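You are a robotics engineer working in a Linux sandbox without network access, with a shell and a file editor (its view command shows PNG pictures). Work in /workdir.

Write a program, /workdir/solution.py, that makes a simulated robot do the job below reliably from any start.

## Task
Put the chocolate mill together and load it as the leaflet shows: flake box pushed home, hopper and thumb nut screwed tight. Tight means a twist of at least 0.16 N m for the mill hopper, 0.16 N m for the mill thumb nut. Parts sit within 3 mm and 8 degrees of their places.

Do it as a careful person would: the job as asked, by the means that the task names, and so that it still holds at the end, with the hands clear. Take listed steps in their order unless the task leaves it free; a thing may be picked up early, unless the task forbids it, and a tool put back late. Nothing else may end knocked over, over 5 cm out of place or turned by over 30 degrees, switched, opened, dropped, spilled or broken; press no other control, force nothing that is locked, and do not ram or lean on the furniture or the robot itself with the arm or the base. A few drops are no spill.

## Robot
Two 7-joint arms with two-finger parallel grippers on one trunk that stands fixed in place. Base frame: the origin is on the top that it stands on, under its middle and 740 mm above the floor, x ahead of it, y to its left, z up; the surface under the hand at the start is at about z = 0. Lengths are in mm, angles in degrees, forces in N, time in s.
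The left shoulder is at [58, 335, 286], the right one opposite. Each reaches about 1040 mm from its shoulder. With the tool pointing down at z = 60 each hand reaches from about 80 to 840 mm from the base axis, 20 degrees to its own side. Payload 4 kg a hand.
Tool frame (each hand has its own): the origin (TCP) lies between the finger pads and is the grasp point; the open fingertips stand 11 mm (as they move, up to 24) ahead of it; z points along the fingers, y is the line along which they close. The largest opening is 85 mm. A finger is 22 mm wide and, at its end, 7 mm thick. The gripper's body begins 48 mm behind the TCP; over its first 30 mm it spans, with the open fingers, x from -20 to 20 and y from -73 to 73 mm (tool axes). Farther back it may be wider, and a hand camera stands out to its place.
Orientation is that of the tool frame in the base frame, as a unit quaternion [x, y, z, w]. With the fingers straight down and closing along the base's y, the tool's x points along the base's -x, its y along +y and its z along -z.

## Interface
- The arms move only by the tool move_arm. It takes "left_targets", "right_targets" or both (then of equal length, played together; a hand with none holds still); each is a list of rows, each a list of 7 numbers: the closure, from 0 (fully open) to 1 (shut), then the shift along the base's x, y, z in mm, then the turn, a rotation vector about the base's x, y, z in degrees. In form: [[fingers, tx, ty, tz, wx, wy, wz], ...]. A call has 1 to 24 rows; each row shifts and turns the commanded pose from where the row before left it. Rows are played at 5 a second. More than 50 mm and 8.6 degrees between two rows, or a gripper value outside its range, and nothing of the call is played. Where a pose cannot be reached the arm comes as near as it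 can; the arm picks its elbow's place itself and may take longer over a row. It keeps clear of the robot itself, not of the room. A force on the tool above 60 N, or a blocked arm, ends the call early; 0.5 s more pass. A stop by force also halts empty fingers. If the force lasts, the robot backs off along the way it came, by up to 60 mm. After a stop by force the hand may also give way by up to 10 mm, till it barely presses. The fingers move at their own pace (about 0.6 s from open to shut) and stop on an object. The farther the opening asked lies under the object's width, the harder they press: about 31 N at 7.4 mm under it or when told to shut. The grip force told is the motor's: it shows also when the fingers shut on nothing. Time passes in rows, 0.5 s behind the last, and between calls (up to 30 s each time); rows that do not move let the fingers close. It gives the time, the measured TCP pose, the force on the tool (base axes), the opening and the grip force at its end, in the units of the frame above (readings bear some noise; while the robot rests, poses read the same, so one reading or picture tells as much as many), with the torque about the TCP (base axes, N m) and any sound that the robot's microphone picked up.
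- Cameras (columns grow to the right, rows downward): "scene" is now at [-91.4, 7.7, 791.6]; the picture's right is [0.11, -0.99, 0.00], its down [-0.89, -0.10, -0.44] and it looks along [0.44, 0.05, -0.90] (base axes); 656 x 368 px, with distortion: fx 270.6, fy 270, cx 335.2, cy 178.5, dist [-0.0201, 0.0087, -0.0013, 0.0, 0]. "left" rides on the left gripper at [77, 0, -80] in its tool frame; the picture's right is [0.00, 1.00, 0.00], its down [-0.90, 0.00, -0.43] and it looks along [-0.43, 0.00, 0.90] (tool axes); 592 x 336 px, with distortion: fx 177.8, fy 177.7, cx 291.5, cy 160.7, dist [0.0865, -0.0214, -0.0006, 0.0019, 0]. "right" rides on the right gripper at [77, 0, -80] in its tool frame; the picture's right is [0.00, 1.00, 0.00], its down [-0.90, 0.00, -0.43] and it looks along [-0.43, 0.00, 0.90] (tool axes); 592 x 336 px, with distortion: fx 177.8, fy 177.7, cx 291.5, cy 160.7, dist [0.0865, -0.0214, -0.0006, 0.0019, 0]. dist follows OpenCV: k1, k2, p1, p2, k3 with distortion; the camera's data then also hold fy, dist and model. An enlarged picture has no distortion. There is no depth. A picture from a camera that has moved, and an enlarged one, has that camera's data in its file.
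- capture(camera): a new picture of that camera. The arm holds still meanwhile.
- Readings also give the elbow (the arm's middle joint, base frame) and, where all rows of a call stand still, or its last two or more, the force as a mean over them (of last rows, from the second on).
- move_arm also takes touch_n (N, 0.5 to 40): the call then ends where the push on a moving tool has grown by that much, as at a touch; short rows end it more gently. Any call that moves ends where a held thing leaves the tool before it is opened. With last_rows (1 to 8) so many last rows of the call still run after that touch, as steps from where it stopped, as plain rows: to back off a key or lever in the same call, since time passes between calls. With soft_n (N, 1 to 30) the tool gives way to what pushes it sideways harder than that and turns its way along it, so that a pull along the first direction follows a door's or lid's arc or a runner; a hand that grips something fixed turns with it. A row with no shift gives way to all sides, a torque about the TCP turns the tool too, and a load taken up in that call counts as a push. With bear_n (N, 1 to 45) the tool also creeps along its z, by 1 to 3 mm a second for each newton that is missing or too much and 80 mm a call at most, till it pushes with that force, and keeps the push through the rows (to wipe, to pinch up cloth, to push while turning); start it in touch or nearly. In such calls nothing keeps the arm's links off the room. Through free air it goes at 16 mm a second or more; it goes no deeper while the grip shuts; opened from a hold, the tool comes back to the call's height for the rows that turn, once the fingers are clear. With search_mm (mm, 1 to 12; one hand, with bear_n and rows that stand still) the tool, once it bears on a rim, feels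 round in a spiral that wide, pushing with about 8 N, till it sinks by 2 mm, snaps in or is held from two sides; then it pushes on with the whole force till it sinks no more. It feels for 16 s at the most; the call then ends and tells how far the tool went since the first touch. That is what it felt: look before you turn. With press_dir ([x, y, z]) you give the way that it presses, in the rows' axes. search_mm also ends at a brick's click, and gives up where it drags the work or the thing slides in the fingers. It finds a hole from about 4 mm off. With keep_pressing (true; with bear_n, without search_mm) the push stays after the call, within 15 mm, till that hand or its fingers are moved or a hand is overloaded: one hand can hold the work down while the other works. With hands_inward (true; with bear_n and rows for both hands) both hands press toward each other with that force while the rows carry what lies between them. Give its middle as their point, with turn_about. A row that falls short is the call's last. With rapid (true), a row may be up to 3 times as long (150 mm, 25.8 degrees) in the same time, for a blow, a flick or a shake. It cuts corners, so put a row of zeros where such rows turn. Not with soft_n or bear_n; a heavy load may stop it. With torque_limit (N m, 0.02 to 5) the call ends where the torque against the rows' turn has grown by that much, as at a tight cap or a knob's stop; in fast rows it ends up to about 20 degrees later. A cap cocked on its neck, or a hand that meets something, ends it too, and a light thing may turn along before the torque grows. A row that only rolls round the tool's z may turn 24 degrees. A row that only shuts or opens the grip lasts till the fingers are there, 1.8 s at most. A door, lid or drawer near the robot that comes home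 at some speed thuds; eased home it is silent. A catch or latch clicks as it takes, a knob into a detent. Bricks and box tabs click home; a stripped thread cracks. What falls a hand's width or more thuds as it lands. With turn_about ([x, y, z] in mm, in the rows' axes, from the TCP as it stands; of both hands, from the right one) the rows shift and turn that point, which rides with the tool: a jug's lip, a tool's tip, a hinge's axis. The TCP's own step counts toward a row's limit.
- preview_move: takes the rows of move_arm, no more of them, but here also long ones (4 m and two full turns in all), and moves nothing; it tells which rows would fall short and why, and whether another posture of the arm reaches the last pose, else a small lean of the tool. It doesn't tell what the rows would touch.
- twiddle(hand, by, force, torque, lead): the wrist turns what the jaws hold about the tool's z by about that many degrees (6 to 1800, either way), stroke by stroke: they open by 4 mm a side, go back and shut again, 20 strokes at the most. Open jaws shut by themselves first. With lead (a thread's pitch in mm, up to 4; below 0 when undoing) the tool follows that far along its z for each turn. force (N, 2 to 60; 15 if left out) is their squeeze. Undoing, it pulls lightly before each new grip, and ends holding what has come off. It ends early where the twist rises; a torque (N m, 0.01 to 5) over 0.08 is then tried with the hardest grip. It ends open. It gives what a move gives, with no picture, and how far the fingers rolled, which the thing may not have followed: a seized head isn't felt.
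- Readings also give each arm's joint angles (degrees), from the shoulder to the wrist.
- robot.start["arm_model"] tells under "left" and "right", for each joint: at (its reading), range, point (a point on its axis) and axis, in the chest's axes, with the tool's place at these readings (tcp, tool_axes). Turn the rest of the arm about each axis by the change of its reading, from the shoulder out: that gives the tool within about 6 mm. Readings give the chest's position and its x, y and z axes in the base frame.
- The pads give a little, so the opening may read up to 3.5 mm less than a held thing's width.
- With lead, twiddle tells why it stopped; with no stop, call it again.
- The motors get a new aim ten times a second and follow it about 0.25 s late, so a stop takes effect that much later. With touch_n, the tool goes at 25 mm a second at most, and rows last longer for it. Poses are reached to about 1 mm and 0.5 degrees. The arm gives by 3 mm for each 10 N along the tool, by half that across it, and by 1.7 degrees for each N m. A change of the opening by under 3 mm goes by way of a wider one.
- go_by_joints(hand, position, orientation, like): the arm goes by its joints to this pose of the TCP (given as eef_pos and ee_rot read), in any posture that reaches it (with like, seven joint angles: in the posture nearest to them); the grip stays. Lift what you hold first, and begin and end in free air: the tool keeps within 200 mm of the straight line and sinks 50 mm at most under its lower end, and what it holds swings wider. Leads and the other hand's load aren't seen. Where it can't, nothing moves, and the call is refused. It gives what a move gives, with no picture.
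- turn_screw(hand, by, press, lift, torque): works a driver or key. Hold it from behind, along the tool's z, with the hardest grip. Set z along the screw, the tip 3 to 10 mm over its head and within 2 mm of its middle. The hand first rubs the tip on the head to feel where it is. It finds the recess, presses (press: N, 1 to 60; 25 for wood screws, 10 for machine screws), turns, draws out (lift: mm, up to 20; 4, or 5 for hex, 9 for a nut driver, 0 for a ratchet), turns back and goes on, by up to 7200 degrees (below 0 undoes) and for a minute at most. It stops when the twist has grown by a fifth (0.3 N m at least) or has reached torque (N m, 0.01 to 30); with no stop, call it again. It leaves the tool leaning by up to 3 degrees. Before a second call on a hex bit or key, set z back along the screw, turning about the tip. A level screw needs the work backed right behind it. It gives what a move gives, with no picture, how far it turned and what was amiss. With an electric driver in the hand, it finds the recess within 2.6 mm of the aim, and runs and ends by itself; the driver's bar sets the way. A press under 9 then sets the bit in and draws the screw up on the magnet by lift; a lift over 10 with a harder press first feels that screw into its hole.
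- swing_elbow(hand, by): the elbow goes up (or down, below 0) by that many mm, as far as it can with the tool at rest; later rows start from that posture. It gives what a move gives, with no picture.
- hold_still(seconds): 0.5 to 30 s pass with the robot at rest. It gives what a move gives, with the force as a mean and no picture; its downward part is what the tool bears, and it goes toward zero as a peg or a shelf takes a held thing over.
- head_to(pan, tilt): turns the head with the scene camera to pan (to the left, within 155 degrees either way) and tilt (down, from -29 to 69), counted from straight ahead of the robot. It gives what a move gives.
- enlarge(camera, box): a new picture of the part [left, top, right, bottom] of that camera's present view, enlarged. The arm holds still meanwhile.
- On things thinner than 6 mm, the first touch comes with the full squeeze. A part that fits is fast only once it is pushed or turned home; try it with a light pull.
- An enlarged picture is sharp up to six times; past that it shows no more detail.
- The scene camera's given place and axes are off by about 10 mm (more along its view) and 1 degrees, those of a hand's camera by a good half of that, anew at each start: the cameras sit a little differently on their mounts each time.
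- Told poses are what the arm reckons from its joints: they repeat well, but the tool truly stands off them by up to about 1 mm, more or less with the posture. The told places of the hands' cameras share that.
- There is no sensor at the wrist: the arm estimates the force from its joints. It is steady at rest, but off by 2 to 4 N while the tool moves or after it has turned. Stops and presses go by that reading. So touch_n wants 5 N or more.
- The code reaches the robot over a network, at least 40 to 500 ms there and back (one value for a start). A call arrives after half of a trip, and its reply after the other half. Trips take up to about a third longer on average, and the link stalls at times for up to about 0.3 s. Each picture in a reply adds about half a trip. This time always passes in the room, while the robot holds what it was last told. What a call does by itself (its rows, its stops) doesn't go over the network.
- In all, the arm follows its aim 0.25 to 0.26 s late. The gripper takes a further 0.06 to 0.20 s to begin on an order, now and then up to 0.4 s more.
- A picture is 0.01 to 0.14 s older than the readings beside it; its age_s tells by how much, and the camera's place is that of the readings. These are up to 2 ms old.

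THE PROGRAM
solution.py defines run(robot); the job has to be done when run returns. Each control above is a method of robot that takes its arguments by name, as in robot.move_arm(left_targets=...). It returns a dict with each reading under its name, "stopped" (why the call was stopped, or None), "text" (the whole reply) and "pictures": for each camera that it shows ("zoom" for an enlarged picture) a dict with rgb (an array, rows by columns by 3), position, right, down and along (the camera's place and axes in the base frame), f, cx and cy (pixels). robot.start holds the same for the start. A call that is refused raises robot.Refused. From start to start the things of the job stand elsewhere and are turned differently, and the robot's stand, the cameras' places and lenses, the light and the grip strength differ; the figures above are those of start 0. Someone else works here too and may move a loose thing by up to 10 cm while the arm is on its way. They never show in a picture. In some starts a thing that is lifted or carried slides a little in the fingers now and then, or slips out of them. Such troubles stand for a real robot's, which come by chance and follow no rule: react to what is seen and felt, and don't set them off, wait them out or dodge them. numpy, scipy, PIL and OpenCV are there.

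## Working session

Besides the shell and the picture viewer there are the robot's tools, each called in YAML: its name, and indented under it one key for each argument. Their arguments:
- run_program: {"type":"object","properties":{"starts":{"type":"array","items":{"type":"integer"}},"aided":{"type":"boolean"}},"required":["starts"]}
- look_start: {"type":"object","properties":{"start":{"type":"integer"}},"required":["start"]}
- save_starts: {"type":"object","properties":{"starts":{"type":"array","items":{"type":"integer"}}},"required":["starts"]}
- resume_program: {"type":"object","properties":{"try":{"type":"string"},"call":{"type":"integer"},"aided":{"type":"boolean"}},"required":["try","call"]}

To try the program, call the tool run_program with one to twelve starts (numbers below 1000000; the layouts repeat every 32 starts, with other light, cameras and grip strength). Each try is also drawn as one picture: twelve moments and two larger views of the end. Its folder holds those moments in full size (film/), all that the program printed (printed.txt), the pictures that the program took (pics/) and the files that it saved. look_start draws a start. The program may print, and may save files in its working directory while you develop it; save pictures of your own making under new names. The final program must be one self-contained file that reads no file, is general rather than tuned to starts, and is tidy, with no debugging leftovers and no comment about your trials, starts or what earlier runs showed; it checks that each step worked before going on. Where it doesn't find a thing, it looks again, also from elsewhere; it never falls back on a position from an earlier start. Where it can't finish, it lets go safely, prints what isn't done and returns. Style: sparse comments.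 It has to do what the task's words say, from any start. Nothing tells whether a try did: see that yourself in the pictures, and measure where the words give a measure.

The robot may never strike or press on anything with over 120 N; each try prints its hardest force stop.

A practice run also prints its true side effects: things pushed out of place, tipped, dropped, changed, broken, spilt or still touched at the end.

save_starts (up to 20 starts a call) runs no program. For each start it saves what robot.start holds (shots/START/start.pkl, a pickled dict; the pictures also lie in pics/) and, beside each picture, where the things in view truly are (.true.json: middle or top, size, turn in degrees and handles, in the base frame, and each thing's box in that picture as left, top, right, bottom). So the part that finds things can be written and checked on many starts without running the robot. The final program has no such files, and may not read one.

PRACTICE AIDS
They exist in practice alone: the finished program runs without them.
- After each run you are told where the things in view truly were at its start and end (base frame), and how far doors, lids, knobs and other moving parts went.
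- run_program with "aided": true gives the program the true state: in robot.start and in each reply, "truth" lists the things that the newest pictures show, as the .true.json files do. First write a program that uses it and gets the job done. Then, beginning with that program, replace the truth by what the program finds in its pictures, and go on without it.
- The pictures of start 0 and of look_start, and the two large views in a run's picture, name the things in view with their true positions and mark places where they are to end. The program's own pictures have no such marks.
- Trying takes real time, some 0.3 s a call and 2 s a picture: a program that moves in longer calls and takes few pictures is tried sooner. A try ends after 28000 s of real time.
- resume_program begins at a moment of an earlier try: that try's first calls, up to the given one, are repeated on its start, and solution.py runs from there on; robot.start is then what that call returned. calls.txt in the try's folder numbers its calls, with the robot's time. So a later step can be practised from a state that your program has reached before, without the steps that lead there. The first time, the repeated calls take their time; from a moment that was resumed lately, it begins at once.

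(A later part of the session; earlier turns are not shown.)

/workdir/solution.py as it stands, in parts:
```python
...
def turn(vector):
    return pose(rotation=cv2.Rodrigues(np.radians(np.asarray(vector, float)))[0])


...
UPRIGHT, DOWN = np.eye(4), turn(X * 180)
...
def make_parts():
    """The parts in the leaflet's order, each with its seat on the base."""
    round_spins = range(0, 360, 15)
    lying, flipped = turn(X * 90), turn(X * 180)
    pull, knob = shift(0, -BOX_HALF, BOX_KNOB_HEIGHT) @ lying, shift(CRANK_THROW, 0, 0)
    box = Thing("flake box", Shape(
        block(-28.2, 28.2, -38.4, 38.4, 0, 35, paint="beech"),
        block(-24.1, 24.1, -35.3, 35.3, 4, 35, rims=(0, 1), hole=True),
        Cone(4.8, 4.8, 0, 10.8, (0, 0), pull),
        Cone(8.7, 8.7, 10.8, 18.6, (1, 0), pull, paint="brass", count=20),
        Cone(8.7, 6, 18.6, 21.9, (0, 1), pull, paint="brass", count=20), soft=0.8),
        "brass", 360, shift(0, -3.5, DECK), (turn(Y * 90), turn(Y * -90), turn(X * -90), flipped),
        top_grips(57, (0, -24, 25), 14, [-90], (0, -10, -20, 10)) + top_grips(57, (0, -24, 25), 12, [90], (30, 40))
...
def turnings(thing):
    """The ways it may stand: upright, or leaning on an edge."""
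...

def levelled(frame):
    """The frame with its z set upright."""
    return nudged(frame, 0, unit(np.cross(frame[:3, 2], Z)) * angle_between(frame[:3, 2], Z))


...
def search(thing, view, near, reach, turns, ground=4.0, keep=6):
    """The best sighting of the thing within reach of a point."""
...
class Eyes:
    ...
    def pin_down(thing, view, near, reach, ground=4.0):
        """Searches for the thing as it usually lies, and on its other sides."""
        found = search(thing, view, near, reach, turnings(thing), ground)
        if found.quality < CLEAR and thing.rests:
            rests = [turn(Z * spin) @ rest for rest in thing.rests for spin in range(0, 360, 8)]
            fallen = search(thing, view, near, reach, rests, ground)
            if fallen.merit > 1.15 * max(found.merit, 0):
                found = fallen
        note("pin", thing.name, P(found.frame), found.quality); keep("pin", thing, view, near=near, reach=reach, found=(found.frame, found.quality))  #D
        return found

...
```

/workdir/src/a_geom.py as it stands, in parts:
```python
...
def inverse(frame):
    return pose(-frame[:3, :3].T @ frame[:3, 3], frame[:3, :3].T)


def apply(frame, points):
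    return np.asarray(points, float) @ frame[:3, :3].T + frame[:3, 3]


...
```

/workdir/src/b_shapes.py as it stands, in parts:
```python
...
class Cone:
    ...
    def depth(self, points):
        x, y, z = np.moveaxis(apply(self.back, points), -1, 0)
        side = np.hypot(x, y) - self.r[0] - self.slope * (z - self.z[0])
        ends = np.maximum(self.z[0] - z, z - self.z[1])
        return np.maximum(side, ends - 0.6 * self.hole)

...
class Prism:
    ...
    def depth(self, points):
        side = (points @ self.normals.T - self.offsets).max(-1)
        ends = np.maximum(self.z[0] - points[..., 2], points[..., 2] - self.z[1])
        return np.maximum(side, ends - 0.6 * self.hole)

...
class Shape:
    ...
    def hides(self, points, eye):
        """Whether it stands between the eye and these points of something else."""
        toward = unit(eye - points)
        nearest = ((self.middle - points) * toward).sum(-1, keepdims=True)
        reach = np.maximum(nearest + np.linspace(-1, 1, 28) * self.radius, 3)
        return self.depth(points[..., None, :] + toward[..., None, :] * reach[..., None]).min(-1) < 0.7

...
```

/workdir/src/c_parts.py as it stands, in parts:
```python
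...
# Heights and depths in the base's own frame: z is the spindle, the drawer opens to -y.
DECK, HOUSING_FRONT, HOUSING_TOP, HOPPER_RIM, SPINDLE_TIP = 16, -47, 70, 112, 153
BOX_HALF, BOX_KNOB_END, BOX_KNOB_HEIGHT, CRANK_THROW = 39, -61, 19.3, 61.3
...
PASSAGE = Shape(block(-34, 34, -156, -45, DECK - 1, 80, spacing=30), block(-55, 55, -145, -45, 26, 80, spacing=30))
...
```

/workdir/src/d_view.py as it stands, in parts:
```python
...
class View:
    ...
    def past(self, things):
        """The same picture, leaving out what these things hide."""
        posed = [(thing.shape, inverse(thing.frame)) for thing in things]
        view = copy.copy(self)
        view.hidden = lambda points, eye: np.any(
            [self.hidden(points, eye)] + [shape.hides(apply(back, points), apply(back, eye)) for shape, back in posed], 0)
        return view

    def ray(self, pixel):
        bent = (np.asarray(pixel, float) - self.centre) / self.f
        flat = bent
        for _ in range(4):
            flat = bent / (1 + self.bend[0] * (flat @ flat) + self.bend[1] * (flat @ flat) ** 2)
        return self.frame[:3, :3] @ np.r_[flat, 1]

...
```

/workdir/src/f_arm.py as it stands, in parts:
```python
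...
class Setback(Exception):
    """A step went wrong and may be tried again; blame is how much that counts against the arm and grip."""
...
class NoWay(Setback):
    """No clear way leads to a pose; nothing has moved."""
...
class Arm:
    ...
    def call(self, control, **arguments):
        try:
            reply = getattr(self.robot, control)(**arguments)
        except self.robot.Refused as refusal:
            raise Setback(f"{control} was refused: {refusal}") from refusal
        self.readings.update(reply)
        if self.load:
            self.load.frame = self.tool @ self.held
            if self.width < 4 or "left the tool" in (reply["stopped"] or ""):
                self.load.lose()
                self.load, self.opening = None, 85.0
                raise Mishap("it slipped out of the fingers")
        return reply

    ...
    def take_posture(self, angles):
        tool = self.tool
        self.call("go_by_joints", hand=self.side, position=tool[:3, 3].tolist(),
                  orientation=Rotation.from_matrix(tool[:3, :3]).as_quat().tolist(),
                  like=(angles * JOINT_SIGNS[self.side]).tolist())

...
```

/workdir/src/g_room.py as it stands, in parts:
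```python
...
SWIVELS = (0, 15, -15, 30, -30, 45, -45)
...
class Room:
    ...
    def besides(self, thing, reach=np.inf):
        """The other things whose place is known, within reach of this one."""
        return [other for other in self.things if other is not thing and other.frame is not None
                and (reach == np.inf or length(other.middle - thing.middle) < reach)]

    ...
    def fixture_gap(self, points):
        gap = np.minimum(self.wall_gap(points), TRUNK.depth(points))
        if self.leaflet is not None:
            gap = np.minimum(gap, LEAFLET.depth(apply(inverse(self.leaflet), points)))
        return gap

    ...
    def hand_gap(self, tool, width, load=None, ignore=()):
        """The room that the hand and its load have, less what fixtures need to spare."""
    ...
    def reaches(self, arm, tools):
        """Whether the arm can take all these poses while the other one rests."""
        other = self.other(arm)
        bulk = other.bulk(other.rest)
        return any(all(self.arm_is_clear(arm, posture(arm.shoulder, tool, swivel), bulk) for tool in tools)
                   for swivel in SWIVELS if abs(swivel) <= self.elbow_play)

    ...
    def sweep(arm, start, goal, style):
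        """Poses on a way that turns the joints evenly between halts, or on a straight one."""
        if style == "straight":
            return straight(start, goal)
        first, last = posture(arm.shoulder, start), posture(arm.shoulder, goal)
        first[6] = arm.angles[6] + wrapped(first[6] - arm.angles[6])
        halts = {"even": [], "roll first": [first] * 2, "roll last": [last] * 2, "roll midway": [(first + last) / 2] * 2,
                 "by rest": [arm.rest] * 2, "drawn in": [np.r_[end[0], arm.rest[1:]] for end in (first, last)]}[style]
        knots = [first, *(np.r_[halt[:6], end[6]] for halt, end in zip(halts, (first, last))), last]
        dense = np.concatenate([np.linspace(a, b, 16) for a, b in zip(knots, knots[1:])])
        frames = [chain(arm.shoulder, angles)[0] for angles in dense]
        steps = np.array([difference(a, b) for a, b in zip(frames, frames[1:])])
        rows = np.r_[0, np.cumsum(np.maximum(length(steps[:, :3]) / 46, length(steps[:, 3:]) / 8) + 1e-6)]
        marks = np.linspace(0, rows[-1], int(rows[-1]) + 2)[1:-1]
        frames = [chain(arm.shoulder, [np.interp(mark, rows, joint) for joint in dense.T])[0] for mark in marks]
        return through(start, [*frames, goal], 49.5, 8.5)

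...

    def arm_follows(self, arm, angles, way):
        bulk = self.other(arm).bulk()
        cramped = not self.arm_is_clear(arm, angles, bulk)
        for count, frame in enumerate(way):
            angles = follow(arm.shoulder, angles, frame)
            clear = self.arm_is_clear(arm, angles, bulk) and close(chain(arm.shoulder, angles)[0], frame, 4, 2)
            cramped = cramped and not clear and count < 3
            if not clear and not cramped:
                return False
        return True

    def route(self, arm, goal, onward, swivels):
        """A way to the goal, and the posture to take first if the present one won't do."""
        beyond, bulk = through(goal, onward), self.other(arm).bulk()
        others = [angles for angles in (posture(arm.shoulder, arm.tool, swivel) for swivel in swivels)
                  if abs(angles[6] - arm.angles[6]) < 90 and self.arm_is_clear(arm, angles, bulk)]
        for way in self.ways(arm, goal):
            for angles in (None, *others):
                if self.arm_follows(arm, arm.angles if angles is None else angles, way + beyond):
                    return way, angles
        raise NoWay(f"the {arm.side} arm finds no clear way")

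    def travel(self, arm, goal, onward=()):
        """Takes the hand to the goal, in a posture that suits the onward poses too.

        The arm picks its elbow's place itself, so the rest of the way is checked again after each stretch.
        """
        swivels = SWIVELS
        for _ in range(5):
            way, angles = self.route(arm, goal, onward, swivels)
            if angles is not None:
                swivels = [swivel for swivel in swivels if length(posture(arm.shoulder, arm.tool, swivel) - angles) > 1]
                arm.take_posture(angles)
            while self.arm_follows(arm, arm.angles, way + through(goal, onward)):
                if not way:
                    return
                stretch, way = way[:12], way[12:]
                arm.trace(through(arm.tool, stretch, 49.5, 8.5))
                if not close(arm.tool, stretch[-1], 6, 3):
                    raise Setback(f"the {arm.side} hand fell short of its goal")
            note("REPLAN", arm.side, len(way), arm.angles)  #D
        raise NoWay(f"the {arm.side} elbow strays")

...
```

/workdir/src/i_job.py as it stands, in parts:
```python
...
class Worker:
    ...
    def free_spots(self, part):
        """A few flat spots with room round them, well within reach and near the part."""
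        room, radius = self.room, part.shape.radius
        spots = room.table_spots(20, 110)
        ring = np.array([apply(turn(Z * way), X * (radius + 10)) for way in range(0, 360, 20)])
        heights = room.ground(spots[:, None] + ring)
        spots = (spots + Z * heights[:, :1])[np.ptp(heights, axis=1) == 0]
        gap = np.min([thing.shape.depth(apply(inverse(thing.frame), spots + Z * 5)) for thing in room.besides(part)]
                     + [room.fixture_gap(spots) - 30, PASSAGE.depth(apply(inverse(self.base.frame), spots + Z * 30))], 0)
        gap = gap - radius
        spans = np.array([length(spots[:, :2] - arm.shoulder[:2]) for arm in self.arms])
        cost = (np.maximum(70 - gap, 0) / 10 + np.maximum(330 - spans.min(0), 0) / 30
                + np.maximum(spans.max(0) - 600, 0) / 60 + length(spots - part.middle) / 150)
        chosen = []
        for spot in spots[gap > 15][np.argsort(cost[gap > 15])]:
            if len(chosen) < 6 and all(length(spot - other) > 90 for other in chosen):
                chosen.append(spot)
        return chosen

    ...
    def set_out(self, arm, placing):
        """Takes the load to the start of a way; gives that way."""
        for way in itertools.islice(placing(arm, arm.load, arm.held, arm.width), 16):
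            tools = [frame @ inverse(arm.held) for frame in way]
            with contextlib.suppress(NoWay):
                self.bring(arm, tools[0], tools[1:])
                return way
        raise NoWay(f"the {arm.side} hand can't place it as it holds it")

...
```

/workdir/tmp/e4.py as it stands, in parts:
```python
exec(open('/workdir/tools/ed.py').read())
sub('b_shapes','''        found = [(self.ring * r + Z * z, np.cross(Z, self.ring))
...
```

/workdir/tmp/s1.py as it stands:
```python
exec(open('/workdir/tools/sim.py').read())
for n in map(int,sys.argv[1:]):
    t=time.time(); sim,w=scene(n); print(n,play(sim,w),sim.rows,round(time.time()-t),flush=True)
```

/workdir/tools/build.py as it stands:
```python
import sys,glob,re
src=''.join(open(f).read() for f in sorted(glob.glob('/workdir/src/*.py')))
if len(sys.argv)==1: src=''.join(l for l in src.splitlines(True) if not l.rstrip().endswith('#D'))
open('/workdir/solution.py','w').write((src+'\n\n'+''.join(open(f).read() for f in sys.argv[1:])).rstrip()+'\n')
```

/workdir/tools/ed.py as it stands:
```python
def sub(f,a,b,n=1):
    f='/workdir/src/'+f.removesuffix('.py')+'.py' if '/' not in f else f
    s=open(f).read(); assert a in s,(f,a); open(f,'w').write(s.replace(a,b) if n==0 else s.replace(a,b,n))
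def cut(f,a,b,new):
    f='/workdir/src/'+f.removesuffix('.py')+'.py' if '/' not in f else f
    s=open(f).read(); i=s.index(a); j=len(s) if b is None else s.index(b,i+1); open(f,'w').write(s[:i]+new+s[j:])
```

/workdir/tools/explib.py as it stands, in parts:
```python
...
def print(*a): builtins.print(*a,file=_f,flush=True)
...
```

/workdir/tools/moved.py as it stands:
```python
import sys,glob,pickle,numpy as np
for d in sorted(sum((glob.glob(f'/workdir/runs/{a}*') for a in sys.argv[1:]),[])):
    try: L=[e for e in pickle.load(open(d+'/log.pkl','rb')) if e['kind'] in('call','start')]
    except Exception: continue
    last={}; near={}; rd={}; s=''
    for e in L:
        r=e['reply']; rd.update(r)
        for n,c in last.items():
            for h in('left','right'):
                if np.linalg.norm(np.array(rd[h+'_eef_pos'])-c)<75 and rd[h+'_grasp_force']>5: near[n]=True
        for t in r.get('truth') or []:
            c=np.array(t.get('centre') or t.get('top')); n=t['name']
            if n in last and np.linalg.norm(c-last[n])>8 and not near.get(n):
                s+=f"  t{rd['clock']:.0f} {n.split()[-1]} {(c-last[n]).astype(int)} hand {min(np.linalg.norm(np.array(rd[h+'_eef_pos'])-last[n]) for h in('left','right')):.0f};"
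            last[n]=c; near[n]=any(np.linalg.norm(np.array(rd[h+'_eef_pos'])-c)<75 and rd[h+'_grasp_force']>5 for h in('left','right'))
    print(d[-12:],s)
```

```bash
cd /workdir && cat > tmp/e5.py <<'EOF'
exec(open('/workdir/tools/ed.py').read())
sub('f_arm','raise Setback(f"{control} was refused','raise NoWay(f"{control} was refused')
sub('g_room','''    def arm_follows(self, arm, angles, way):
''','''    def arm_follows(self, arm, angles, way, wring=180):
        """Whether the arm stays clear on that way, its upper arm turned by less than wring."""
''')
sub('g_room','''            if not clear and not cramped:
''','''            if not clear and not cramped or abs(angles[2]) > wring:
''')
sub('g_room','''            for angles in (None, *others):
                if self.arm_follows(arm, arm.angles if angles is None else angles, way + beyond):''','''            for wring, angles in itertools.product((90, 180), (None, *others)):
                if self.arm_follows(arm, arm.angles if angles is None else angles, way + beyond, wring):''')
sub('g_room','''        for _ in range(5):
            way, angles = self.route''','''        for _ in range(len(SWIVELS) + 3):
            way, angles = self.route''')
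sub('g_room','''                arm.take_posture(angles)
''','''                with contextlib.suppress(NoWay):
                    arm.take_posture(angles)
''')
EOF
python3 tmp/e5.py; python3 tools/build.py tools/dev.py; python3 tools/moved.py 020; grep -E "hopper" runs/020_start66/out.txt | cut -c1-150 | head -52;  grep -E "flake" runs/020_start67/out.txt | cut -c1-150 | head -20
```

```text
/020_start34   t149 hopper [15  3 -1] hand 79;  t151 hopper [58  7 -4] hand 77;
/020_start66   t276 hopper [-15   0   1] hand 67;  t499 plate [ -8  -5 -13] hand 83;
/020_start67   t88 box [ 18 -15  -5] hand 68;  t88 box [ 23 -20   0] hand 74;  t92 box [10 -8  0] hand 157;
/020_start68 
/020_start69 
/020_start70   t369 crank [-19   5   0] hand 81;  t369 crank [-39  10   0] hand 89;  t374 crank [-13   2   0] hand 162;
/020_start71   t340 hopper [ 14 -17   0] hand 77;  t340 hopper [ 40 -50   0] hand 80;
/020_start72 
/020_start73 
/020_start74 
/020_start75   t294 wheel [ -1 -10   0] hand 76;  t296 wheel [ -5 -59   0] hand 76;
/020_start76   t102 box [ 10 -20   0] hand 72;  t102 box [ 14 -25   0] hand 76;  t106 box [ 5 -9  0] hand 161;
  56.0 leads hopper [(0.76, [530.0, 440.0]), (0.75, [532.0, 441.0]), (0.1, [137.0, 175.0]), (0.08, [136.0, 174.0])]
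  56.0 pin hopper [532.05 440.05   7.79] yaw -2.5 tilt 10.9 0.83
 183.9 pin hopper [531.8  438.26   5.83] yaw -0.9 tilt 11.3 0.81
 183.9 GRIP hopper left 59 -0.80 [536.67 447.28  56.9 ] yaw 29.1 tilt 168.7
 185.9 measure hopper [530.83 438.43   4.94] yaw -1.0 tilt 11.3 [-0.97  0.17 -0.89  0.13  0.18 -0.11] 0.79 0.79
 196.9 SETBACK hopper it slipped out of the fingers
 198.3 leads hopper [(0.56, [444.0, 474.0])]
 198.3 pin hopper [449.02 479.04  56.46] yaw -176.0 tilt 173.8 0.53
 203.3 leads hopper [(0.54, [439.0, 477.0]), (0.54, [442.0, 479.0]), (0.1, [137.0, 175.0]), (0.09, [136.0, 174.0])]
 203.3 pin hopper [439.76 474.23   9.69] yaw 0.5 tilt 18.5 0.59
 210.8 pin hopper [441.16 473.54  -1.68] yaw 1.0 tilt 14.3 0.62
 210.8 GRIP hopper left 59 -0.80 [447.67 484.63  56.86] yaw 46.4 tilt 165.7
 212.9 measure hopper [444.14 476.14   5.27] yaw 1.8 tilt 12.0 [ 2.97  2.61 -1.12  1.4  -2.2   0.69] 0.47 0.47
 212.9 pin hopper [442.71 479.46  51.17] yaw 16.0 tilt 174.9 0.55
 212.9 measure hopper [441.98 479.37  50.46] yaw 16.1 tilt 174.0 [   0.82    5.84   44.07 -172.2   -26.4    14.89] 0.53 0.53
 212.9 SETBACK hopper it lies otherwise than it seemed
 221.0 pin hopper [443.72 473.12   7.74] yaw -1.0 tilt 15.1 0.57
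 221.0 GRIP hopper left 59 -0.20 [448.4  484.01  44.77] yaw 75.8 tilt 150.0
 228.7 measure hopper [443.42 471.63   6.04] yaw 0.3 tilt 13.8 [-0.3  -1.48 -1.7   0.43 -2.53  1.27] 0.46 0.46
 228.7 pin hopper [445.45 477.53  44.51] yaw -71.9 tilt 175.8 0.62
 228.7 measure hopper [447.71 484.19  49.45] yaw -72.0 tilt 175.9 [   3.99   11.08   41.72 -136.33   99.81   -1.87] 0.48 0.48
 228.7 SETBACK hopper it is no longer where it was
 232.0 pin hopper [424.84 474.98   3.41] yaw -5.7 tilt 31.0 0.64
 232.0 GRIP hopper left 59 -0.80 [450.09 484.08  59.75] yaw 11.4 tilt 149.0
 234.3 measure hopper [427.31 477.56  14.14] yaw -6.4 tilt 31.8 [ 2.47  2.59 -0.97  0.23  0.95 -0.82] 0.37 0.37
 234.3 pin hopper [445.73 473.75  -2.01] yaw 0.7 tilt 12.2 0.58
 234.3 measure hopper [456.95 473.55   6.12] yaw 1.1 tilt 14.7 [ 32.12  -1.43  -9.    -1.95 -34.7    6.66] 0.42 0.42
 234.3 SETBACK hopper it is no longer where it was
 236.4 pin hopper [433.17 481.91   0.11] yaw 0.9 tilt 18.4 0.64
 236.4 GRIP hopper left 59 -0.80 [449.61 482.66  59.48] yaw 0.9 tilt 161.6
 238.7 measure hopper [434.35 481.02   8.77] yaw 2.1 tilt 19.7 [ 1.18 -0.89 -1.29 -2.86  0.93  2.26] 0.41 0.41
 238.7 pin hopper [445.72 472.62  -1.76] yaw -0.1 tilt 15.1 0.55
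 238.7 measure hopper [452.68 472.83   6.86] yaw 0.0 tilt 15.2 [ 19.51  -9.08  -3.2  -14.1  -21.8    1.08] 0.32 0.32
 238.7 SETBACK hopper it is no longer where it was
 240.8 pin hopper [447.89 486.18  53.61] yaw -168.9 tilt 166.2 0.83
 240.8 SETBACK hopper it lies otherwise than it seemed
 251.3 pin hopper [448.4  484.92  53.65] yaw 175.3 tilt 165.8 0.81
 251.3 GRIP hopper left 59 9.50 [441.36 485.96  33.87] yaw 139.6 tilt 143.0
 254.2 measure hopper [448.56 485.75  53.12] yaw 174.9 tilt 166.2 [ 0.16  0.83 -0.53  0.69  0.4  -0.47] 0.77 0.77
 269.3 load hopper [-3.24  0.45  1.95 -0.27  1.54  0.16] 0.85 (0, 0, 0)
 282.3 pin hopper [417.82 306.31  40.54] yaw -92.9 tilt 90.7 0.40
 282.3 leads hopper [(0.79, [385.0, 392.0]), (0.39, [386.0, 303.0])]
 282.3 pin hopper [385.77 345.69  12.9 ] yaw 3.3 tilt 28.3 0.49
 282.3 pin hopper [387.89 347.81  37.26] yaw 0.4 tilt 89.9 0.85
 282.3 GRIP hopper left 59 3.80 [388.15 313.99  44.33] yaw -89.6 tilt 165.1
 287.1 measure hopper [387.42 347.82  37.42] yaw 0.4 tilt 89.7 [-0.47  0.01 -0.01 -0.18 -0.    0.01] 0.71 0.71
 300.4 load hopper [ 1.04  0.   -0.26  0.04 -0.23  0.15] 0.86 (0, 0, 0)
 313.4 pin hopper [436.   290.68   8.37] yaw -0.0 tilt 0.1 0.57
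 313.4 GRIP hopper left 59 -0.80 [436.09 290.74  60.46] yaw -15.0 tilt 179.9
 316.1 measure hopper [435.52 290.07   7.6 ] yaw 0.0 tilt 0.0 [-0.48 -0.61 -0.77  0.07 -0.1   0.01] 0.89 0.89
 325.3 load hopper [ 0.03 -0.42 -0.55 -0.08 -0.44 -0.01] 0.76 (0, 0, 0)
 325.3 LINE UP hopper [ 0.55  0.26  0.01  0.1   0.02 -0.06] held [-0.27  0.44 52.34] 0.42
  63.3 leads flake box [(0.68, [481.0, 219.0]), (0.34, [334.0, 289.0]), (0.31, [379.0, 318.0]), (0.23, [341.0, -212.0]), (0.19, [341.0, -211.0])]
  63.3 pin flake box [507.01 262.79   1.62] yaw -33.8 tilt 5.7 0.65
  84.3 pin flake box [502.27 262.26   4.  ] yaw -34.0 tilt 7.5 0.71
  84.3 GRIP flake box left 57 -1.10 [493.19 241.2   39.4 ] yaw -123.7 tilt 172.5
  88.1 measure flake box [500.18 261.95   5.08] yaw -34.0 tilt 6.8 [-2.08 -0.31 -0.03 -1.23 -0.49  0.07] 0.17 0.08
  88.1 pin flake box [512.31 234.26  -2.98] yaw 14.1 tilt 8.6 0.32
  88.1 measure flake box [510.82 230.52   6.1 ] yaw 14.1 tilt 7.4 [  8.56 -31.74   0.98  -2.95  -1.25  48.4 ] 0.28 0.28
  88.1 SETBACK flake box it is no longer where it was
  91.9 pin flake box [502.75 223.25   5.52] yaw 165.5 tilt 10.9 0.25
  91.9 leads flake box [(0.49, [534.0, 168.0]), (0.35, [360.0, 290.0]), (0.34, [323.0, 329.0])]
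  91.9 pin flake box [558.85 229.74   0.18] yaw -19.9 tilt 3.1 0.51
  91.9 pin flake box [354.31 304.79   8.28] yaw -137.0 tilt 16.4 0.35
  91.9 pin flake box [346.43 304.27   9.26] yaw -127.6 tilt 17.2 0.35
  91.9 SETBACK flake box it is no longer where it was
 107.0 leads flake box [(0.78, [535.0, 170.0]), (0.43, [317.0, 326.0]), (0.16, [367.0, 300.0])]
 107.0 pin flake box [553.88 218.38   1.87] yaw -20.2 tilt 5.7 0.71
 115.1 pin flake box [554.17 218.88  -0.77] yaw -20.0 tilt 0.7 0.73
 115.1 GRIP flake box left 57 -1.10 [545.6  196.52  33.98] yaw -110.0 tilt 179.3
 119.0 measure flake box [554.48 218.82  -0.  ] yaw -19.8 tilt 0.0 [ 0.32 -0.06 -0.4   0.32  0.59  0.25] 0.68 0.68
 139.0 load flake box [-0.26 -0.13  0.32  0.38 -0.57  0.06] 0.65 (0, 0, 0)
```

```bash
cd /workdir && cat > tmp/e6.py <<'EOF'
exec(open('/workdir/tools/ed.py').read())
sub('e_find','''def levelled(frame):''','''def tumbles(thing):
    """The ways it may lie after a fall."""
    spins = [turn(Z * spin) for spin in range(0, 360, 8)]
    return [turning @ rest for rest in thing.rests for turning in (turnings(thing) if rest is DOWN else spins)]


def levelled(frame):''')
sub('h_eyes','''            rests = [turn(Z * spin) @ rest for rest in thing.rests for spin in range(0, 360, 8)]
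            fallen = search(thing, view, near, reach, rests, ground)
''','''            fallen = search(thing, view, near, reach, tumbles(thing), ground)
''')
sub('c_parts','''    round_spins = range(0, 360, 15)
    lying, flipped = turn(X * 90), turn(X * 180)
''','''    round_spins, lying = range(0, 360, 15), turn(X * 90)
''')
sub('c_parts','flipped','DOWN',0)
EOF
python3 tmp/e6.py; python3 tools/build.py; awk 'length>120{print FILENAME": "FNR": "length}' solution.py | wc -l; grep -v '#D$' src/*.py | sed 's/^src.//' | awk -F: '{l=length($0)-length($1)-1; if(l>120) print l": "$0}'; python3 -m pyflakes solution.py 2>&1 | head; wc solution.py
python3 - <<'EOF'
import re,collections
s=open('/workdir/solution.py').read()
c=collections.Counter(re.findall(r'[A-Za-z_]\w*',s))
names=set(re.findall(r'def (\w+)',s))|set(re.findall(r'\b[A-Z][A-Z_]{2,}\b',s))|set(re.findall(r'self\.(\w+)',s))
print([n for n in names if c[n]<2])
EOF
```

```text
6
122: d_view.py:            [self.hidden(points, eye)] + [shape.hides(apply(back, points), apply(back, eye)) for shape, back in posed], 0)
121: e_find.py:            found.append((sides.max() + far.max(), [(-left, to_right), (left, to_left), (ahead, offsets[far.argmax()])]))
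121: g_room.py:        halts = {"even": [], "roll first": [first] * 2, "roll last": [last] * 2, "roll midway": [(first + last) / 2] * 2,
123: i_job.py:        clear = (choice for choice in choices if room.hand_gap(choice[1], 85) > 12 and room.reaches(choice[0], choice[1:]))
121: i_job.py:                     + [room.fixture_gap(spots) - 30, PASSAGE.depth(apply(inverse(self.base.frame), spots + Z * 30))], 0)
121: j_fit.py:        ways = [[self.base.frame @ step @ turn(Z * spin) for step in steps] for spin in range(0, 360, part.period or 15)]
python3.13: No module named pyflakes
  2052  12042 100763 solution.py
['INTER_AREA', 'BORDER_REPLICATE', 'MORPH_BLACKHAT', 'run', 'INTER_LINEAR', 'MORPH_ELLIPSE', 'BORDER_CONSTANT', 'TCP', 'HOPPER_RIM']
```

```bash
cd /workdir && cat > tmp/e7.py <<'EOF'
exec(open('/workdir/tools/ed.py').read())
cut('d_view','''        posed = [(thing.shape, inverse(thing.frame)) for thing in things]''','''    def ray(self''','''        posed = [(thing.shape, inverse(thing.frame)) for thing in things]

        def hidden(points, eye):
            behind = [shape.hides(apply(back, points), apply(back, eye)) for shape, back in posed]
            return np.any([self.hidden(points, eye), *behind], 0)

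        view = copy.copy(self)
        view.hidden = hidden
        return view

''')
sub('e_find','''            found.append((sides.max() + far.max(), [(-left, to_right), (left, to_left), (ahead, offsets[far.argmax()])]))
''','''            walls = [(-left, to_right), (left, to_left), (ahead, offsets[far.argmax()])]
            found.append((sides.max() + far.max(), walls))
''')
cut('g_room','''        halts = {"even"''','''        knots = [first''','''        halts = {"even": [], "roll first": [first] * 2, "roll last": [last] * 2,
                 "roll midway": [(first + last) / 2] * 2, "by rest": [arm.rest] * 2,
                 "drawn in": [np.r_[end[0], arm.rest[1:]] for end in (first, last)]}[style]
''')
sub('i_job','''        clear = (choice for choice in choices if room.hand_gap(choice[1], 85) > 12 and room.reaches(choice[0], choice[1:]))
''','''        clear = ((arm, tool) for arm, tool in choices if room.hand_gap(tool, 85) > 12 and room.reaches(arm, [tool]))
''')
cut('i_job','''        gap = np.min([thing.shape.depth(apply(inverse(thing.frame), spots + Z * 5))''','''        spans = np.array''','''        gaps = [thing.shape.depth(apply(inverse(thing.frame), spots + Z * 5)) for thing in room.besides(part)]
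        gaps += [room.fixture_gap(spots) - 30, PASSAGE.depth(apply(inverse(self.base.frame), spots + Z * 30))]
        gap = np.min(gaps, 0) - radius
''')
sub('j_fit','''        ways = [[self.base.frame @ step @ turn(Z * spin) for step in steps] for spin in range(0, 360, part.period or 15)]
''','''        spins = [turn(Z * spin) for spin in range(0, 360, part.period or 15)]
        ways = [[self.base.frame @ step @ spin for step in steps] for spin in spins]
''')
sub('c_parts','DECK, HOUSING_FRONT, HOUSING_TOP, HOPPER_RIM, SPINDLE_TIP = 16, -47, 70, 112, 153','DECK, HOUSING_FRONT, HOUSING_TOP, SPINDLE_TIP = 16, -47, 70, 153')
EOF
python3 tmp/e7.py; python3 tools/build.py tools/dev.py; OMP_NUM_THREADS=1 timeout 280 python3 tmp/s1.py 7 9 14 & OMP_NUM_THREADS=1 timeout 280 python3 tmp/s1.py 2 4 12; wait
```

```text
2 ['plate0: stage'] 685 8
7 ['disc0: stage', 'hopper0: stage', 'plate0: stage', 'nut0: stage'] 1022 17
9 ['plate0: stage', 'crank0: stage'] 894 12
4 ['disc0: stage, 16s'] 879 22
12 [] 675 6
14 ['plate0: stage', 'crank0: stage'] 906 12
```

run_program:
  starts: [16,17,18,19,20,21,71,76,77,78,79,103]

```text
start 16: the program ran to its end; ended at 713 s after 293 calls; force stops 0; side effects: none; picture: runs/021_start16/film.png
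truly, at the start (base frame, mm): chocolate mill base middle [179.0, -47.0, 77.0], turned -44.0 degrees; mill flake box middle [405.0, 174.0, 26.0], turned -135.0 degrees; grating disc middle [60.0, 159.0, 9.0], turned -139.0 degrees; white chocolate wheel middle [545.0, -399.0, 13.0], turned -91.0 degrees; mill press plate middle [440.0, -261.0, 29.0], turned 165.0 degrees; mill crank middle [162.0, -451.0, 22.0], turned -144.0 degrees; mill hopper middle [355.0, 341.0, 29.0], turned -18.0 degrees; mill thumb nut middle [359.0, -158.0, 8.0], turned 33.0 degrees; chocolate mill leaflet middle [581.0, -70.0, 133.0], turned -89.0 degrees; marble disc board middle [318.0, 221.0, 4.0], turned -90.0 degrees; marble crank board middle [318.0, -314.0, 4.0], turned -90.0 degrees
truly, at the end (base frame, mm): chocolate mill base middle [179.0, -47.0, 77.0], turned -44.0 degrees; mill flake box middle [185.0, -41.0, 34.0], turned -44.0 degrees; grating disc middle [194.0, -30.0, 71.0], turned -142.0 degrees; white chocolate wheel middle [194.0, -30.0, 77.0], turned -13.0 degrees; mill press plate middle [194.0, -30.0, 116.0], turned 136.0 degrees; mill crank middle [216.0, -51.0, 151.0], turned -45.0 degrees; mill hopper middle [194.0, -30.0, 88.0], turned -123.0 degrees; mill thumb nut middle [194.0, -30.0, 151.0], turned 85.0 degrees
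grating disc: the left arm finds no clear way
grating disc: the right arm finds no clear way
The mill is assembled and loaded.
real 1130 cpu 66 began 03:12:58

start 17: the program ran to its end; ended at 621 s after 243 calls; force stops 0; side effects: none; picture: runs/021_start17/film.png
truly, at the start (base frame, mm): chocolate mill base middle [325.0, -70.0, 77.0], turned -92.0 degrees; mill flake box middle [293.0, -211.0, 18.0], turned -78.0 degrees; grating disc middle [259.0, 287.0, 9.0], turned 95.0 degrees; white chocolate wheel middle [401.0, -207.0, 13.0], turned 22.0 degrees; mill press plate middle [399.0, -354.0, 34.0], turned 58.0 degrees; mill crank middle [491.0, -505.0, 22.0], turned 58.0 degrees; mill hopper middle [147.0, -18.0, 24.0], turned -145.0 degrees; mill thumb nut middle [246.0, -569.0, 8.0], turned -56.0 degrees; chocolate mill leaflet middle [577.0, -174.0, 133.0], turned -90.0 degrees; marble crank board middle [317.0, -414.0, 4.0], turned -90.0 degrees; marble disc board middle [318.0, 121.0, 4.0], turned -90.0 degrees
truly, at the end (base frame, mm): chocolate mill base middle [325.0, -70.0, 77.0], turned -92.0 degrees; mill flake box middle [333.0, -70.0, 34.0], turned -92.0 degrees; grating disc middle [348.0, -71.0, 71.0], turned 67.0 degrees; white chocolate wheel middle [347.0, -72.0, 77.0], turned 43.0 degrees; mill press plate middle [348.0, -70.0, 116.0], turned 87.0 degrees; mill crank middle [346.0, -101.0, 151.0], turned -94.0 degrees; mill hopper middle [347.0, -71.0, 88.0], turned -101.0 degrees; mill thumb nut middle [347.0, -71.0, 151.0], turned 53.0 degrees
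The mill is assembled and loaded.
real 977 cpu 39 began 03:13:28

start 18: the program ran to its end; ended at 673 s after 288 calls; force stops 0; side effects: none; picture: runs/021_start18/film.png
truly, at the start (base frame, mm): chocolate mill base middle [177.0, -179.0, 77.0], turned -90.0 degrees; mill flake box middle [238.0, 187.0, 26.0], turned 39.0 degrees; grating disc middle [363.0, -114.0, 9.0], turned 151.0 degrees; white chocolate wheel middle [380.0, -276.0, 13.0], turned -164.0 degrees; mill press plate middle [213.0, -547.0, 34.0], turned 1.0 degrees; mill crank middle [387.0, -427.0, 28.0], turned 63.0 degrees; mill hopper middle [203.0, -42.0, 24.0], turned 132.0 degrees; mill thumb nut middle [305.0, -269.0, 8.0], turned -149.0 degrees; chocolate mill leaflet middle [563.0, -161.0, 133.0], turned -91.0 degrees; marble crank board middle [284.0, -467.0, 4.0], turned -66.0 degrees; marble disc board middle [296.0, 149.0, 4.0], turned -117.0 degrees
truly, at the end (base frame, mm): chocolate mill base middle [218.0, -180.0, 77.0], turned -91.0 degrees; mill flake box middle [227.0, -181.0, 34.0], turned -91.0 degrees; grating disc middle [241.0, -180.0, 71.0], turned 147.0 degrees; white chocolate wheel middle [242.0, -181.0, 77.0], turned -138.0 degrees; mill press plate middle [241.0, -179.0, 116.0], turned 89.0 degrees; mill crank middle [240.0, -209.0, 151.0], turned -92.0 degrees; mill hopper middle [241.0, -180.0, 88.0], turned 115.0 degrees; mill thumb nut middle [241.0, -180.0, 151.0], turned 158.0 degrees
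grating disc: it slipped out of the fingers
hopper: the fingers missed it
The mill is assembled and loaded.
real 1085 cpu 51 began 03:12:31

start 19: the program ran to its end; ended at 816 s after 317 calls; force stops 0; side effects: none; picture: runs/021_start19/film.png
truly, at the start (base frame, mm): chocolate mill base middle [290.0, -85.0, 77.0], turned -133.0 degrees; mill flake box middle [453.0, 200.0, 26.0], turned -6.0 degrees; grating disc middle [260.0, 71.0, 9.0], turned -148.0 degrees; white chocolate wheel middle [430.0, -353.0, 17.0], turned 76.0 degrees; mill press plate middle [315.0, -384.0, 34.0], turned 85.0 degrees; mill crank middle [226.0, -264.0, 29.0], turned 129.0 degrees; mill hopper middle [409.0, 401.0, 24.0], turned -167.0 degrees; mill thumb nut middle [301.0, -301.0, 16.0], turned 49.0 degrees; marble disc board middle [368.0, 221.0, 4.0], turned -90.0 degrees; chocolate mill leaflet middle [599.0, 33.0, 133.0], turned -90.0 degrees; marble crank board middle [308.0, -350.0, 4.0], turned -107.0 degrees
truly, at the end (base frame, mm): chocolate mill base middle [290.0, -85.0, 77.0], turned -133.0 degrees; mill flake box middle [296.0, -91.0, 34.0], turned -133.0 degrees; grating disc middle [307.0, -100.0, 71.0], turned -167.0 degrees; white chocolate wheel middle [306.0, -100.0, 77.0], turned 133.0 degrees; mill press plate middle [307.0, -100.0, 116.0], turned 137.0 degrees; mill crank middle [286.0, -121.0, 151.0], turned -135.0 degrees; mill hopper middle [307.0, -100.0, 88.0], turned 120.0 degrees; mill thumb nut middle [307.0, -100.0, 151.0], turned 65.0 degrees
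flake box: it slipped out of the fingers
flake box: it slipped out of the fingers
grating disc: it slipped out of the fingers
The mill is assembled and loaded.
real 1191 cpu 55 began 03:12:55

start 20: the program ran to its end; ended at 730 s after 270 calls; force stops 0; side effects: none; picture: runs/021_start20/film.png
truly, at the start (base frame, mm): chocolate mill base middle [274.0, -58.0, 77.0], turned 89.0 degrees; mill flake box middle [434.0, 236.0, 26.0], turned -168.0 degrees; grating disc middle [445.0, -14.0, 9.0], turned 132.0 degrees; white chocolate wheel middle [232.0, 67.0, 13.0], turned -76.0 degrees; mill press plate middle [309.0, -265.0, 34.0], turned -120.0 degrees; mill crank middle [397.0, -423.0, 30.0], turned -69.0 degrees; mill hopper middle [233.0, 370.0, 24.0], turned -125.0 degrees; mill thumb nut middle [225.0, -179.0, 8.0], turned -115.0 degrees; marble disc board middle [368.0, 221.0, 4.0], turned -90.0 degrees; chocolate mill leaflet middle [618.0, -53.0, 133.0], turned -94.0 degrees; marble crank board middle [361.0, -344.0, 4.0], turned -105.0 degrees
truly, at the end (base frame, mm): chocolate mill base middle [274.0, -58.0, 77.0], turned 89.0 degrees; mill flake box middle [265.0, -58.0, 34.0], turned 89.0 degrees; grating disc middle [251.0, -57.0, 71.0], turned 145.0 degrees; white chocolate wheel middle [252.0, -58.0, 77.0], turned -100.0 degrees; mill press plate middle [251.0, -58.0, 116.0], turned -91.0 degrees; mill crank middle [252.0, -28.0, 151.0], turned 88.0 degrees; mill hopper middle [251.0, -57.0, 88.0], turned 175.0 degrees; mill thumb nut middle [251.0, -57.0, 151.0], turned -101.0 degrees
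The mill is assembled and loaded.
real 1092 cpu 42 began 03:12:29

start 21: the program ran to its end; ended at 761 s after 318 calls; force stops 0; side effects: none; picture: runs/021_start21/film.png
truly, at the start (base frame, mm): chocolate mill base middle [247.0, -83.0, 77.0], turned 88.0 degrees; mill flake box middle [442.0, -29.0, 18.0], turned 156.0 degrees; grating disc middle [587.0, 241.0, 9.0], turned -90.0 degrees; white chocolate wheel middle [398.0, -134.0, 13.0], turned 142.0 degrees; mill press plate middle [271.0, -335.0, 34.0], turned 10.0 degrees; mill crank middle [381.0, -524.0, 22.0], turned 67.0 degrees; mill hopper middle [292.0, 395.0, 24.0], turned 48.0 degrees; mill thumb nut middle [462.0, -248.0, 12.0], turned -23.0 degrees; marble disc board middle [368.0, 221.0, 4.0], turned -90.0 degrees; chocolate mill leaflet middle [617.0, -96.0, 133.0], turned -87.0 degrees; marble crank board middle [356.0, -299.0, 4.0], turned -87.0 degrees
truly, at the end (base frame, mm): chocolate mill base middle [247.0, -83.0, 77.0], turned 88.0 degrees; mill flake box middle [239.0, -84.0, 34.0], turned 88.0 degrees; grating disc middle [224.0, -83.0, 71.0], turned -145.0 degrees; white chocolate wheel middle [224.0, -82.0, 77.0], turned 139.0 degrees; mill press plate middle [224.0, -83.0, 116.0], turned -1.0 degrees; mill crank middle [225.0, -53.0, 151.0], turned 88.0 degrees; mill hopper middle [225.0, -83.0, 88.0], turned 151.0 degrees; mill thumb nut middle [225.0, -83.0, 151.0], turned 140.0 degrees
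The mill is assembled and loaded.
real 1135 cpu 60 began 03:12:57

start 71: the program ran to its end; ended at 1011 s after 438 calls; force stops 0; side effects: none; picture: runs/021_start71/film.png
truly, at the start (base frame, mm): chocolate mill base middle [227.0, -196.0, 77.0], turned -162.0 degrees; mill flake box middle [187.0, -35.0, 18.0], turned -84.0 degrees; grating disc middle [15.0, 136.0, 9.0], turned -179.0 degrees; white chocolate wheel middle [371.0, -463.0, 17.0], turned -75.0 degrees; mill crank middle [274.0, -533.0, 27.0], turned 169.0 degrees; mill hopper middle [288.0, 273.0, 30.0], turned -173.0 degrees; chocolate mill leaflet middle [471.0, -202.0, 133.0], turned -90.0 degrees; marble crank board middle [249.0, -421.0, 4.0], turned -90.0 degrees
truly, at the end (base frame, mm): chocolate mill base middle [227.0, -196.0, 77.0], turned -162.0 degrees; mill flake box middle [229.0, -204.0, 34.0], turned -162.0 degrees; grating disc middle [234.0, -218.0, 71.0], turned 124.0 degrees; white chocolate wheel middle [235.0, -218.0, 77.0], turned 34.0 degrees; mill press plate middle [235.0, -217.0, 116.0], turned -163.0 degrees; mill crank middle [206.0, -226.0, 151.0], turned -164.0 degrees; mill hopper middle [234.0, -217.0, 88.0], turned -157.0 degrees; mill thumb nut middle [234.0, -217.0, 151.0], turned 156.0 degrees
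flake box: the left hand can't place it as it holds it
grating disc: the left arm finds no clear way
grating disc: the right hand fell short of its goal
grating disc: the right hand fell short of its goal
grating disc: the left arm finds no clear way
grating disc: it slipped out of the fingers
chocolate wheel: it lies otherwise than it seemed
chocolate wheel: it slipped out of the fingers
The mill is assembled and loaded.
real 1436 cpu 142 began 03:12:57

start 76: the program ran to its end; ended at 641 s after 258 calls; force stops 0; side effects: none; picture: runs/021_start76/film.png
truly, at the start (base frame, mm): chocolate mill base middle [344.0, 207.0, 77.0], turned -3.0 degrees; mill flake box middle [346.0, 449.0, 26.0], turned 60.0 degrees; grating disc middle [191.0, 124.0, 9.0], turned 78.0 degrees; white chocolate wheel middle [149.0, 18.0, 13.0], turned 161.0 degrees; mill press plate middle [218.0, -195.0, 34.0], turned -116.0 degrees; mill crank middle [378.0, -218.0, 30.0], turned 122.0 degrees; mill hopper middle [274.0, 601.0, 24.0], turned 55.0 degrees; mill thumb nut middle [291.0, -126.0, 16.0], turned -8.0 degrees; chocolate mill leaflet middle [562.0, 108.0, 133.0], turned -90.0 degrees; marble crank board middle [309.0, -150.0, 4.0], turned -112.0 degrees; marble disc board middle [256.0, 437.0, 4.0], turned -77.0 degrees
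truly, at the end (base frame, mm): chocolate mill base middle [344.0, 207.0, 77.0], turned -3.0 degrees; mill flake box middle [343.0, 216.0, 34.0], turned -3.0 degrees; grating disc middle [344.0, 230.0, 71.0], turned 62.0 degrees; white chocolate wheel middle [344.0, 229.0, 77.0], turned -172.0 degrees; mill press plate middle [344.0, 230.0, 116.0], turned -3.0 degrees; mill crank middle [374.0, 228.0, 151.0], turned -4.0 degrees; mill hopper middle [345.0, 230.0, 88.0], turned -8.0 degrees; mill thumb nut middle [345.0, 230.0, 151.0], turned 4.0 degrees
grating disc: it lies otherwise than it seemed
chocolate wheel: the fingers met something on their way
The mill is assembled and loaded.
real 1025 cpu 39 began 03:12:32

start 77: the program ran to its end; ended at 704 s after 310 calls; force stops 0; side effects: none; picture: runs/021_start77/film.png
truly, at the start (base frame, mm): chocolate mill base middle [215.0, -45.0, 77.0], turned -9.0 degrees; mill flake box middle [517.0, 293.0, 18.0], turned -56.0 degrees; grating disc middle [363.0, -111.0, 9.0], turned -15.0 degrees; white chocolate wheel middle [285.0, -180.0, 13.0], turned -9.0 degrees; mill press plate middle [185.0, -473.0, 26.0], turned 125.0 degrees; mill crank middle [512.0, -496.0, 22.0], turned -176.0 degrees; mill hopper middle [202.0, 204.0, 24.0], turned -43.0 degrees; mill thumb nut middle [282.0, -319.0, 16.0], turned -134.0 degrees; marble crank board middle [387.0, -343.0, 4.0], turned -79.0 degrees; marble disc board middle [368.0, 171.0, 4.0], turned -90.0 degrees; chocolate mill leaflet middle [624.0, -176.0, 133.0], turned -90.0 degrees
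truly, at the end (base frame, mm): chocolate mill base middle [215.0, -44.0, 77.0], turned -9.0 degrees; mill flake box middle [216.0, -36.0, 34.0], turned -9.0 degrees; grating disc middle [218.0, -22.0, 71.0], turned 21.0 degrees; white chocolate wheel middle [218.0, -22.0, 77.0], turned -11.0 degrees; mill press plate middle [218.0, -22.0, 116.0], turned 170.0 degrees; mill crank middle [248.0, -27.0, 151.0], turned -11.0 degrees; mill hopper middle [219.0, -22.0, 88.0], turned -67.0 degrees; mill thumb nut middle [219.0, -22.0, 151.0], turned -138.0 degrees
flake box: it slipped out of the fingers
hopper: it is no longer where it was
crank: it slipped out of the fingers
The mill is assembled and loaded.
real 1078 cpu 58 began 03:13:29

start 78: the program ran to its end; ended at 766 s after 345 calls; force stops 0; side effects: none; picture: runs/021_start78/film.png
truly, at the start (base frame, mm): chocolate mill base middle [257.0, -109.0, 77.0], turned -15.0 degrees; mill flake box middle [354.0, 278.0, 26.0], turned -90.0 degrees; grating disc middle [413.0, -86.0, 9.0], turned 132.0 degrees; white chocolate wheel middle [422.0, -400.0, 13.0], turned 59.0 degrees; mill press plate middle [255.0, -387.0, 34.0], turned 149.0 degrees; mill crank middle [291.0, -209.0, 13.0], turned -7.0 degrees; mill hopper middle [473.0, 153.0, 32.0], turned -104.0 degrees; mill thumb nut middle [462.0, -307.0, 8.0], turned 135.0 degrees; marble crank board middle [258.0, -342.0, 4.0], turned -100.0 degrees; chocolate mill leaflet middle [624.0, -177.0, 133.0], turned -90.0 degrees; marble disc board middle [397.0, 197.0, 4.0], turned -93.0 degrees
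truly, at the end (base frame, mm): chocolate mill base middle [257.0, -109.0, 77.0], turned -15.0 degrees; mill flake box middle [260.0, -101.0, 34.0], turned -15.0 degrees; grating disc middle [263.0, -87.0, 71.0], turned 157.0 degrees; white chocolate wheel middle [262.0, -87.0, 77.0], turned 117.0 degrees; mill press plate middle [262.0, -87.0, 116.0], turned 163.0 degrees; mill crank middle [291.0, -96.0, 151.0], turned -18.0 degrees; mill hopper middle [263.0, -87.0, 88.0], turned -135.0 degrees; mill thumb nut middle [263.0, -87.0, 151.0], turned 135.0 degrees
grating disc: it slipped out of the fingers
crank: it lies otherwise than it seemed
The mill is assembled and loaded.
real 1111 cpu 62 began 03:13:29

start 79: the program ran to its end; ended at 648 s after 270 calls; force stops 0; side effects: none; picture: runs/021_start79/film.png
truly, at the start (base frame, mm): chocolate mill base middle [288.0, -116.0, 77.0], turned 1.0 degrees; mill flake box middle [199.0, 131.0, 26.0], turned -137.0 degrees; grating disc middle [173.0, 302.0, 17.0], turned -54.0 degrees; white chocolate wheel middle [175.0, -26.0, 13.0], turned 33.0 degrees; mill press plate middle [262.0, -325.0, 34.0], turned 118.0 degrees; mill crank middle [435.0, -443.0, 30.0], turned 27.0 degrees; mill hopper middle [464.0, 310.0, 24.0], turned -177.0 degrees; mill thumb nut middle [393.0, 13.0, 8.0], turned -178.0 degrees; chocolate mill leaflet middle [573.0, -70.0, 133.0], turned -89.0 degrees; marble crank board middle [354.0, -359.0, 4.0], turned -88.0 degrees; marble disc board middle [240.0, 211.0, 4.0], turned -96.0 degrees
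truly, at the end (base frame, mm): chocolate mill base middle [288.0, -117.0, 77.0], turned 1.0 degrees; mill flake box middle [287.0, -108.0, 34.0], turned 1.0 degrees; grating disc middle [288.0, -94.0, 71.0], turned 63.0 degrees; white chocolate wheel middle [288.0, -93.0, 77.0], turned 42.0 degrees; mill press plate middle [287.0, -94.0, 116.0], turned 91.0 degrees; mill crank middle [318.0, -94.0, 151.0], turned 0.0 degrees; mill hopper middle [288.0, -94.0, 88.0], turned 131.0 degrees; mill thumb nut middle [288.0, -94.0, 151.0], turned -171.0 degrees
The mill is assembled and loaded.
real 997 cpu 42 began 03:13:27

start 103: the program ran to its end; ended at 1150 s after 512 calls; force stops 0; side effects: none; picture: runs/021_start103/film.png
truly, at the start (base frame, mm): chocolate mill base middle [227.0, -196.0, 77.0], turned -162.0 degrees; mill flake box middle [187.0, -35.0, 18.0], turned -84.0 degrees; grating disc middle [15.0, 136.0, 9.0], turned -179.0 degrees; white chocolate wheel middle [371.0, -463.0, 17.0], turned -75.0 degrees; mill crank middle [274.0, -533.0, 27.0], turned 169.0 degrees; mill hopper middle [288.0, 273.0, 30.0], turned -173.0 degrees; chocolate mill leaflet middle [471.0, -202.0, 133.0], turned -90.0 degrees; marble crank board middle [249.0, -421.0, 4.0], turned -90.0 degrees
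truly, at the end (base frame, mm): chocolate mill base middle [227.0, -196.0, 77.0], turned -162.0 degrees; mill flake box middle [230.0, -204.0, 34.0], turned -162.0 degrees; grating disc middle [234.0, -217.0, 71.0], turned 172.0 degrees; white chocolate wheel middle [233.0, -218.0, 77.0], turned 34.0 degrees; mill press plate middle [235.0, -217.0, 116.0], turned 107.0 degrees; mill crank middle [206.0, -226.0, 151.0], turned -165.0 degrees; mill hopper middle [234.0, -217.0, 88.0], turned -156.0 degrees; mill thumb nut middle [234.0, -217.0, 151.0], turned 175.0 degrees
flake box: the base is no longer where it was
flake box: the base is no longer where it was
chocolate wheel: it lies otherwise than it seemed
press plate: it is no longer where it was
press plate: it lies otherwise than it seemed
The mill is assembled and loaded.
real 1689 cpu 87 began 03:12:31
```

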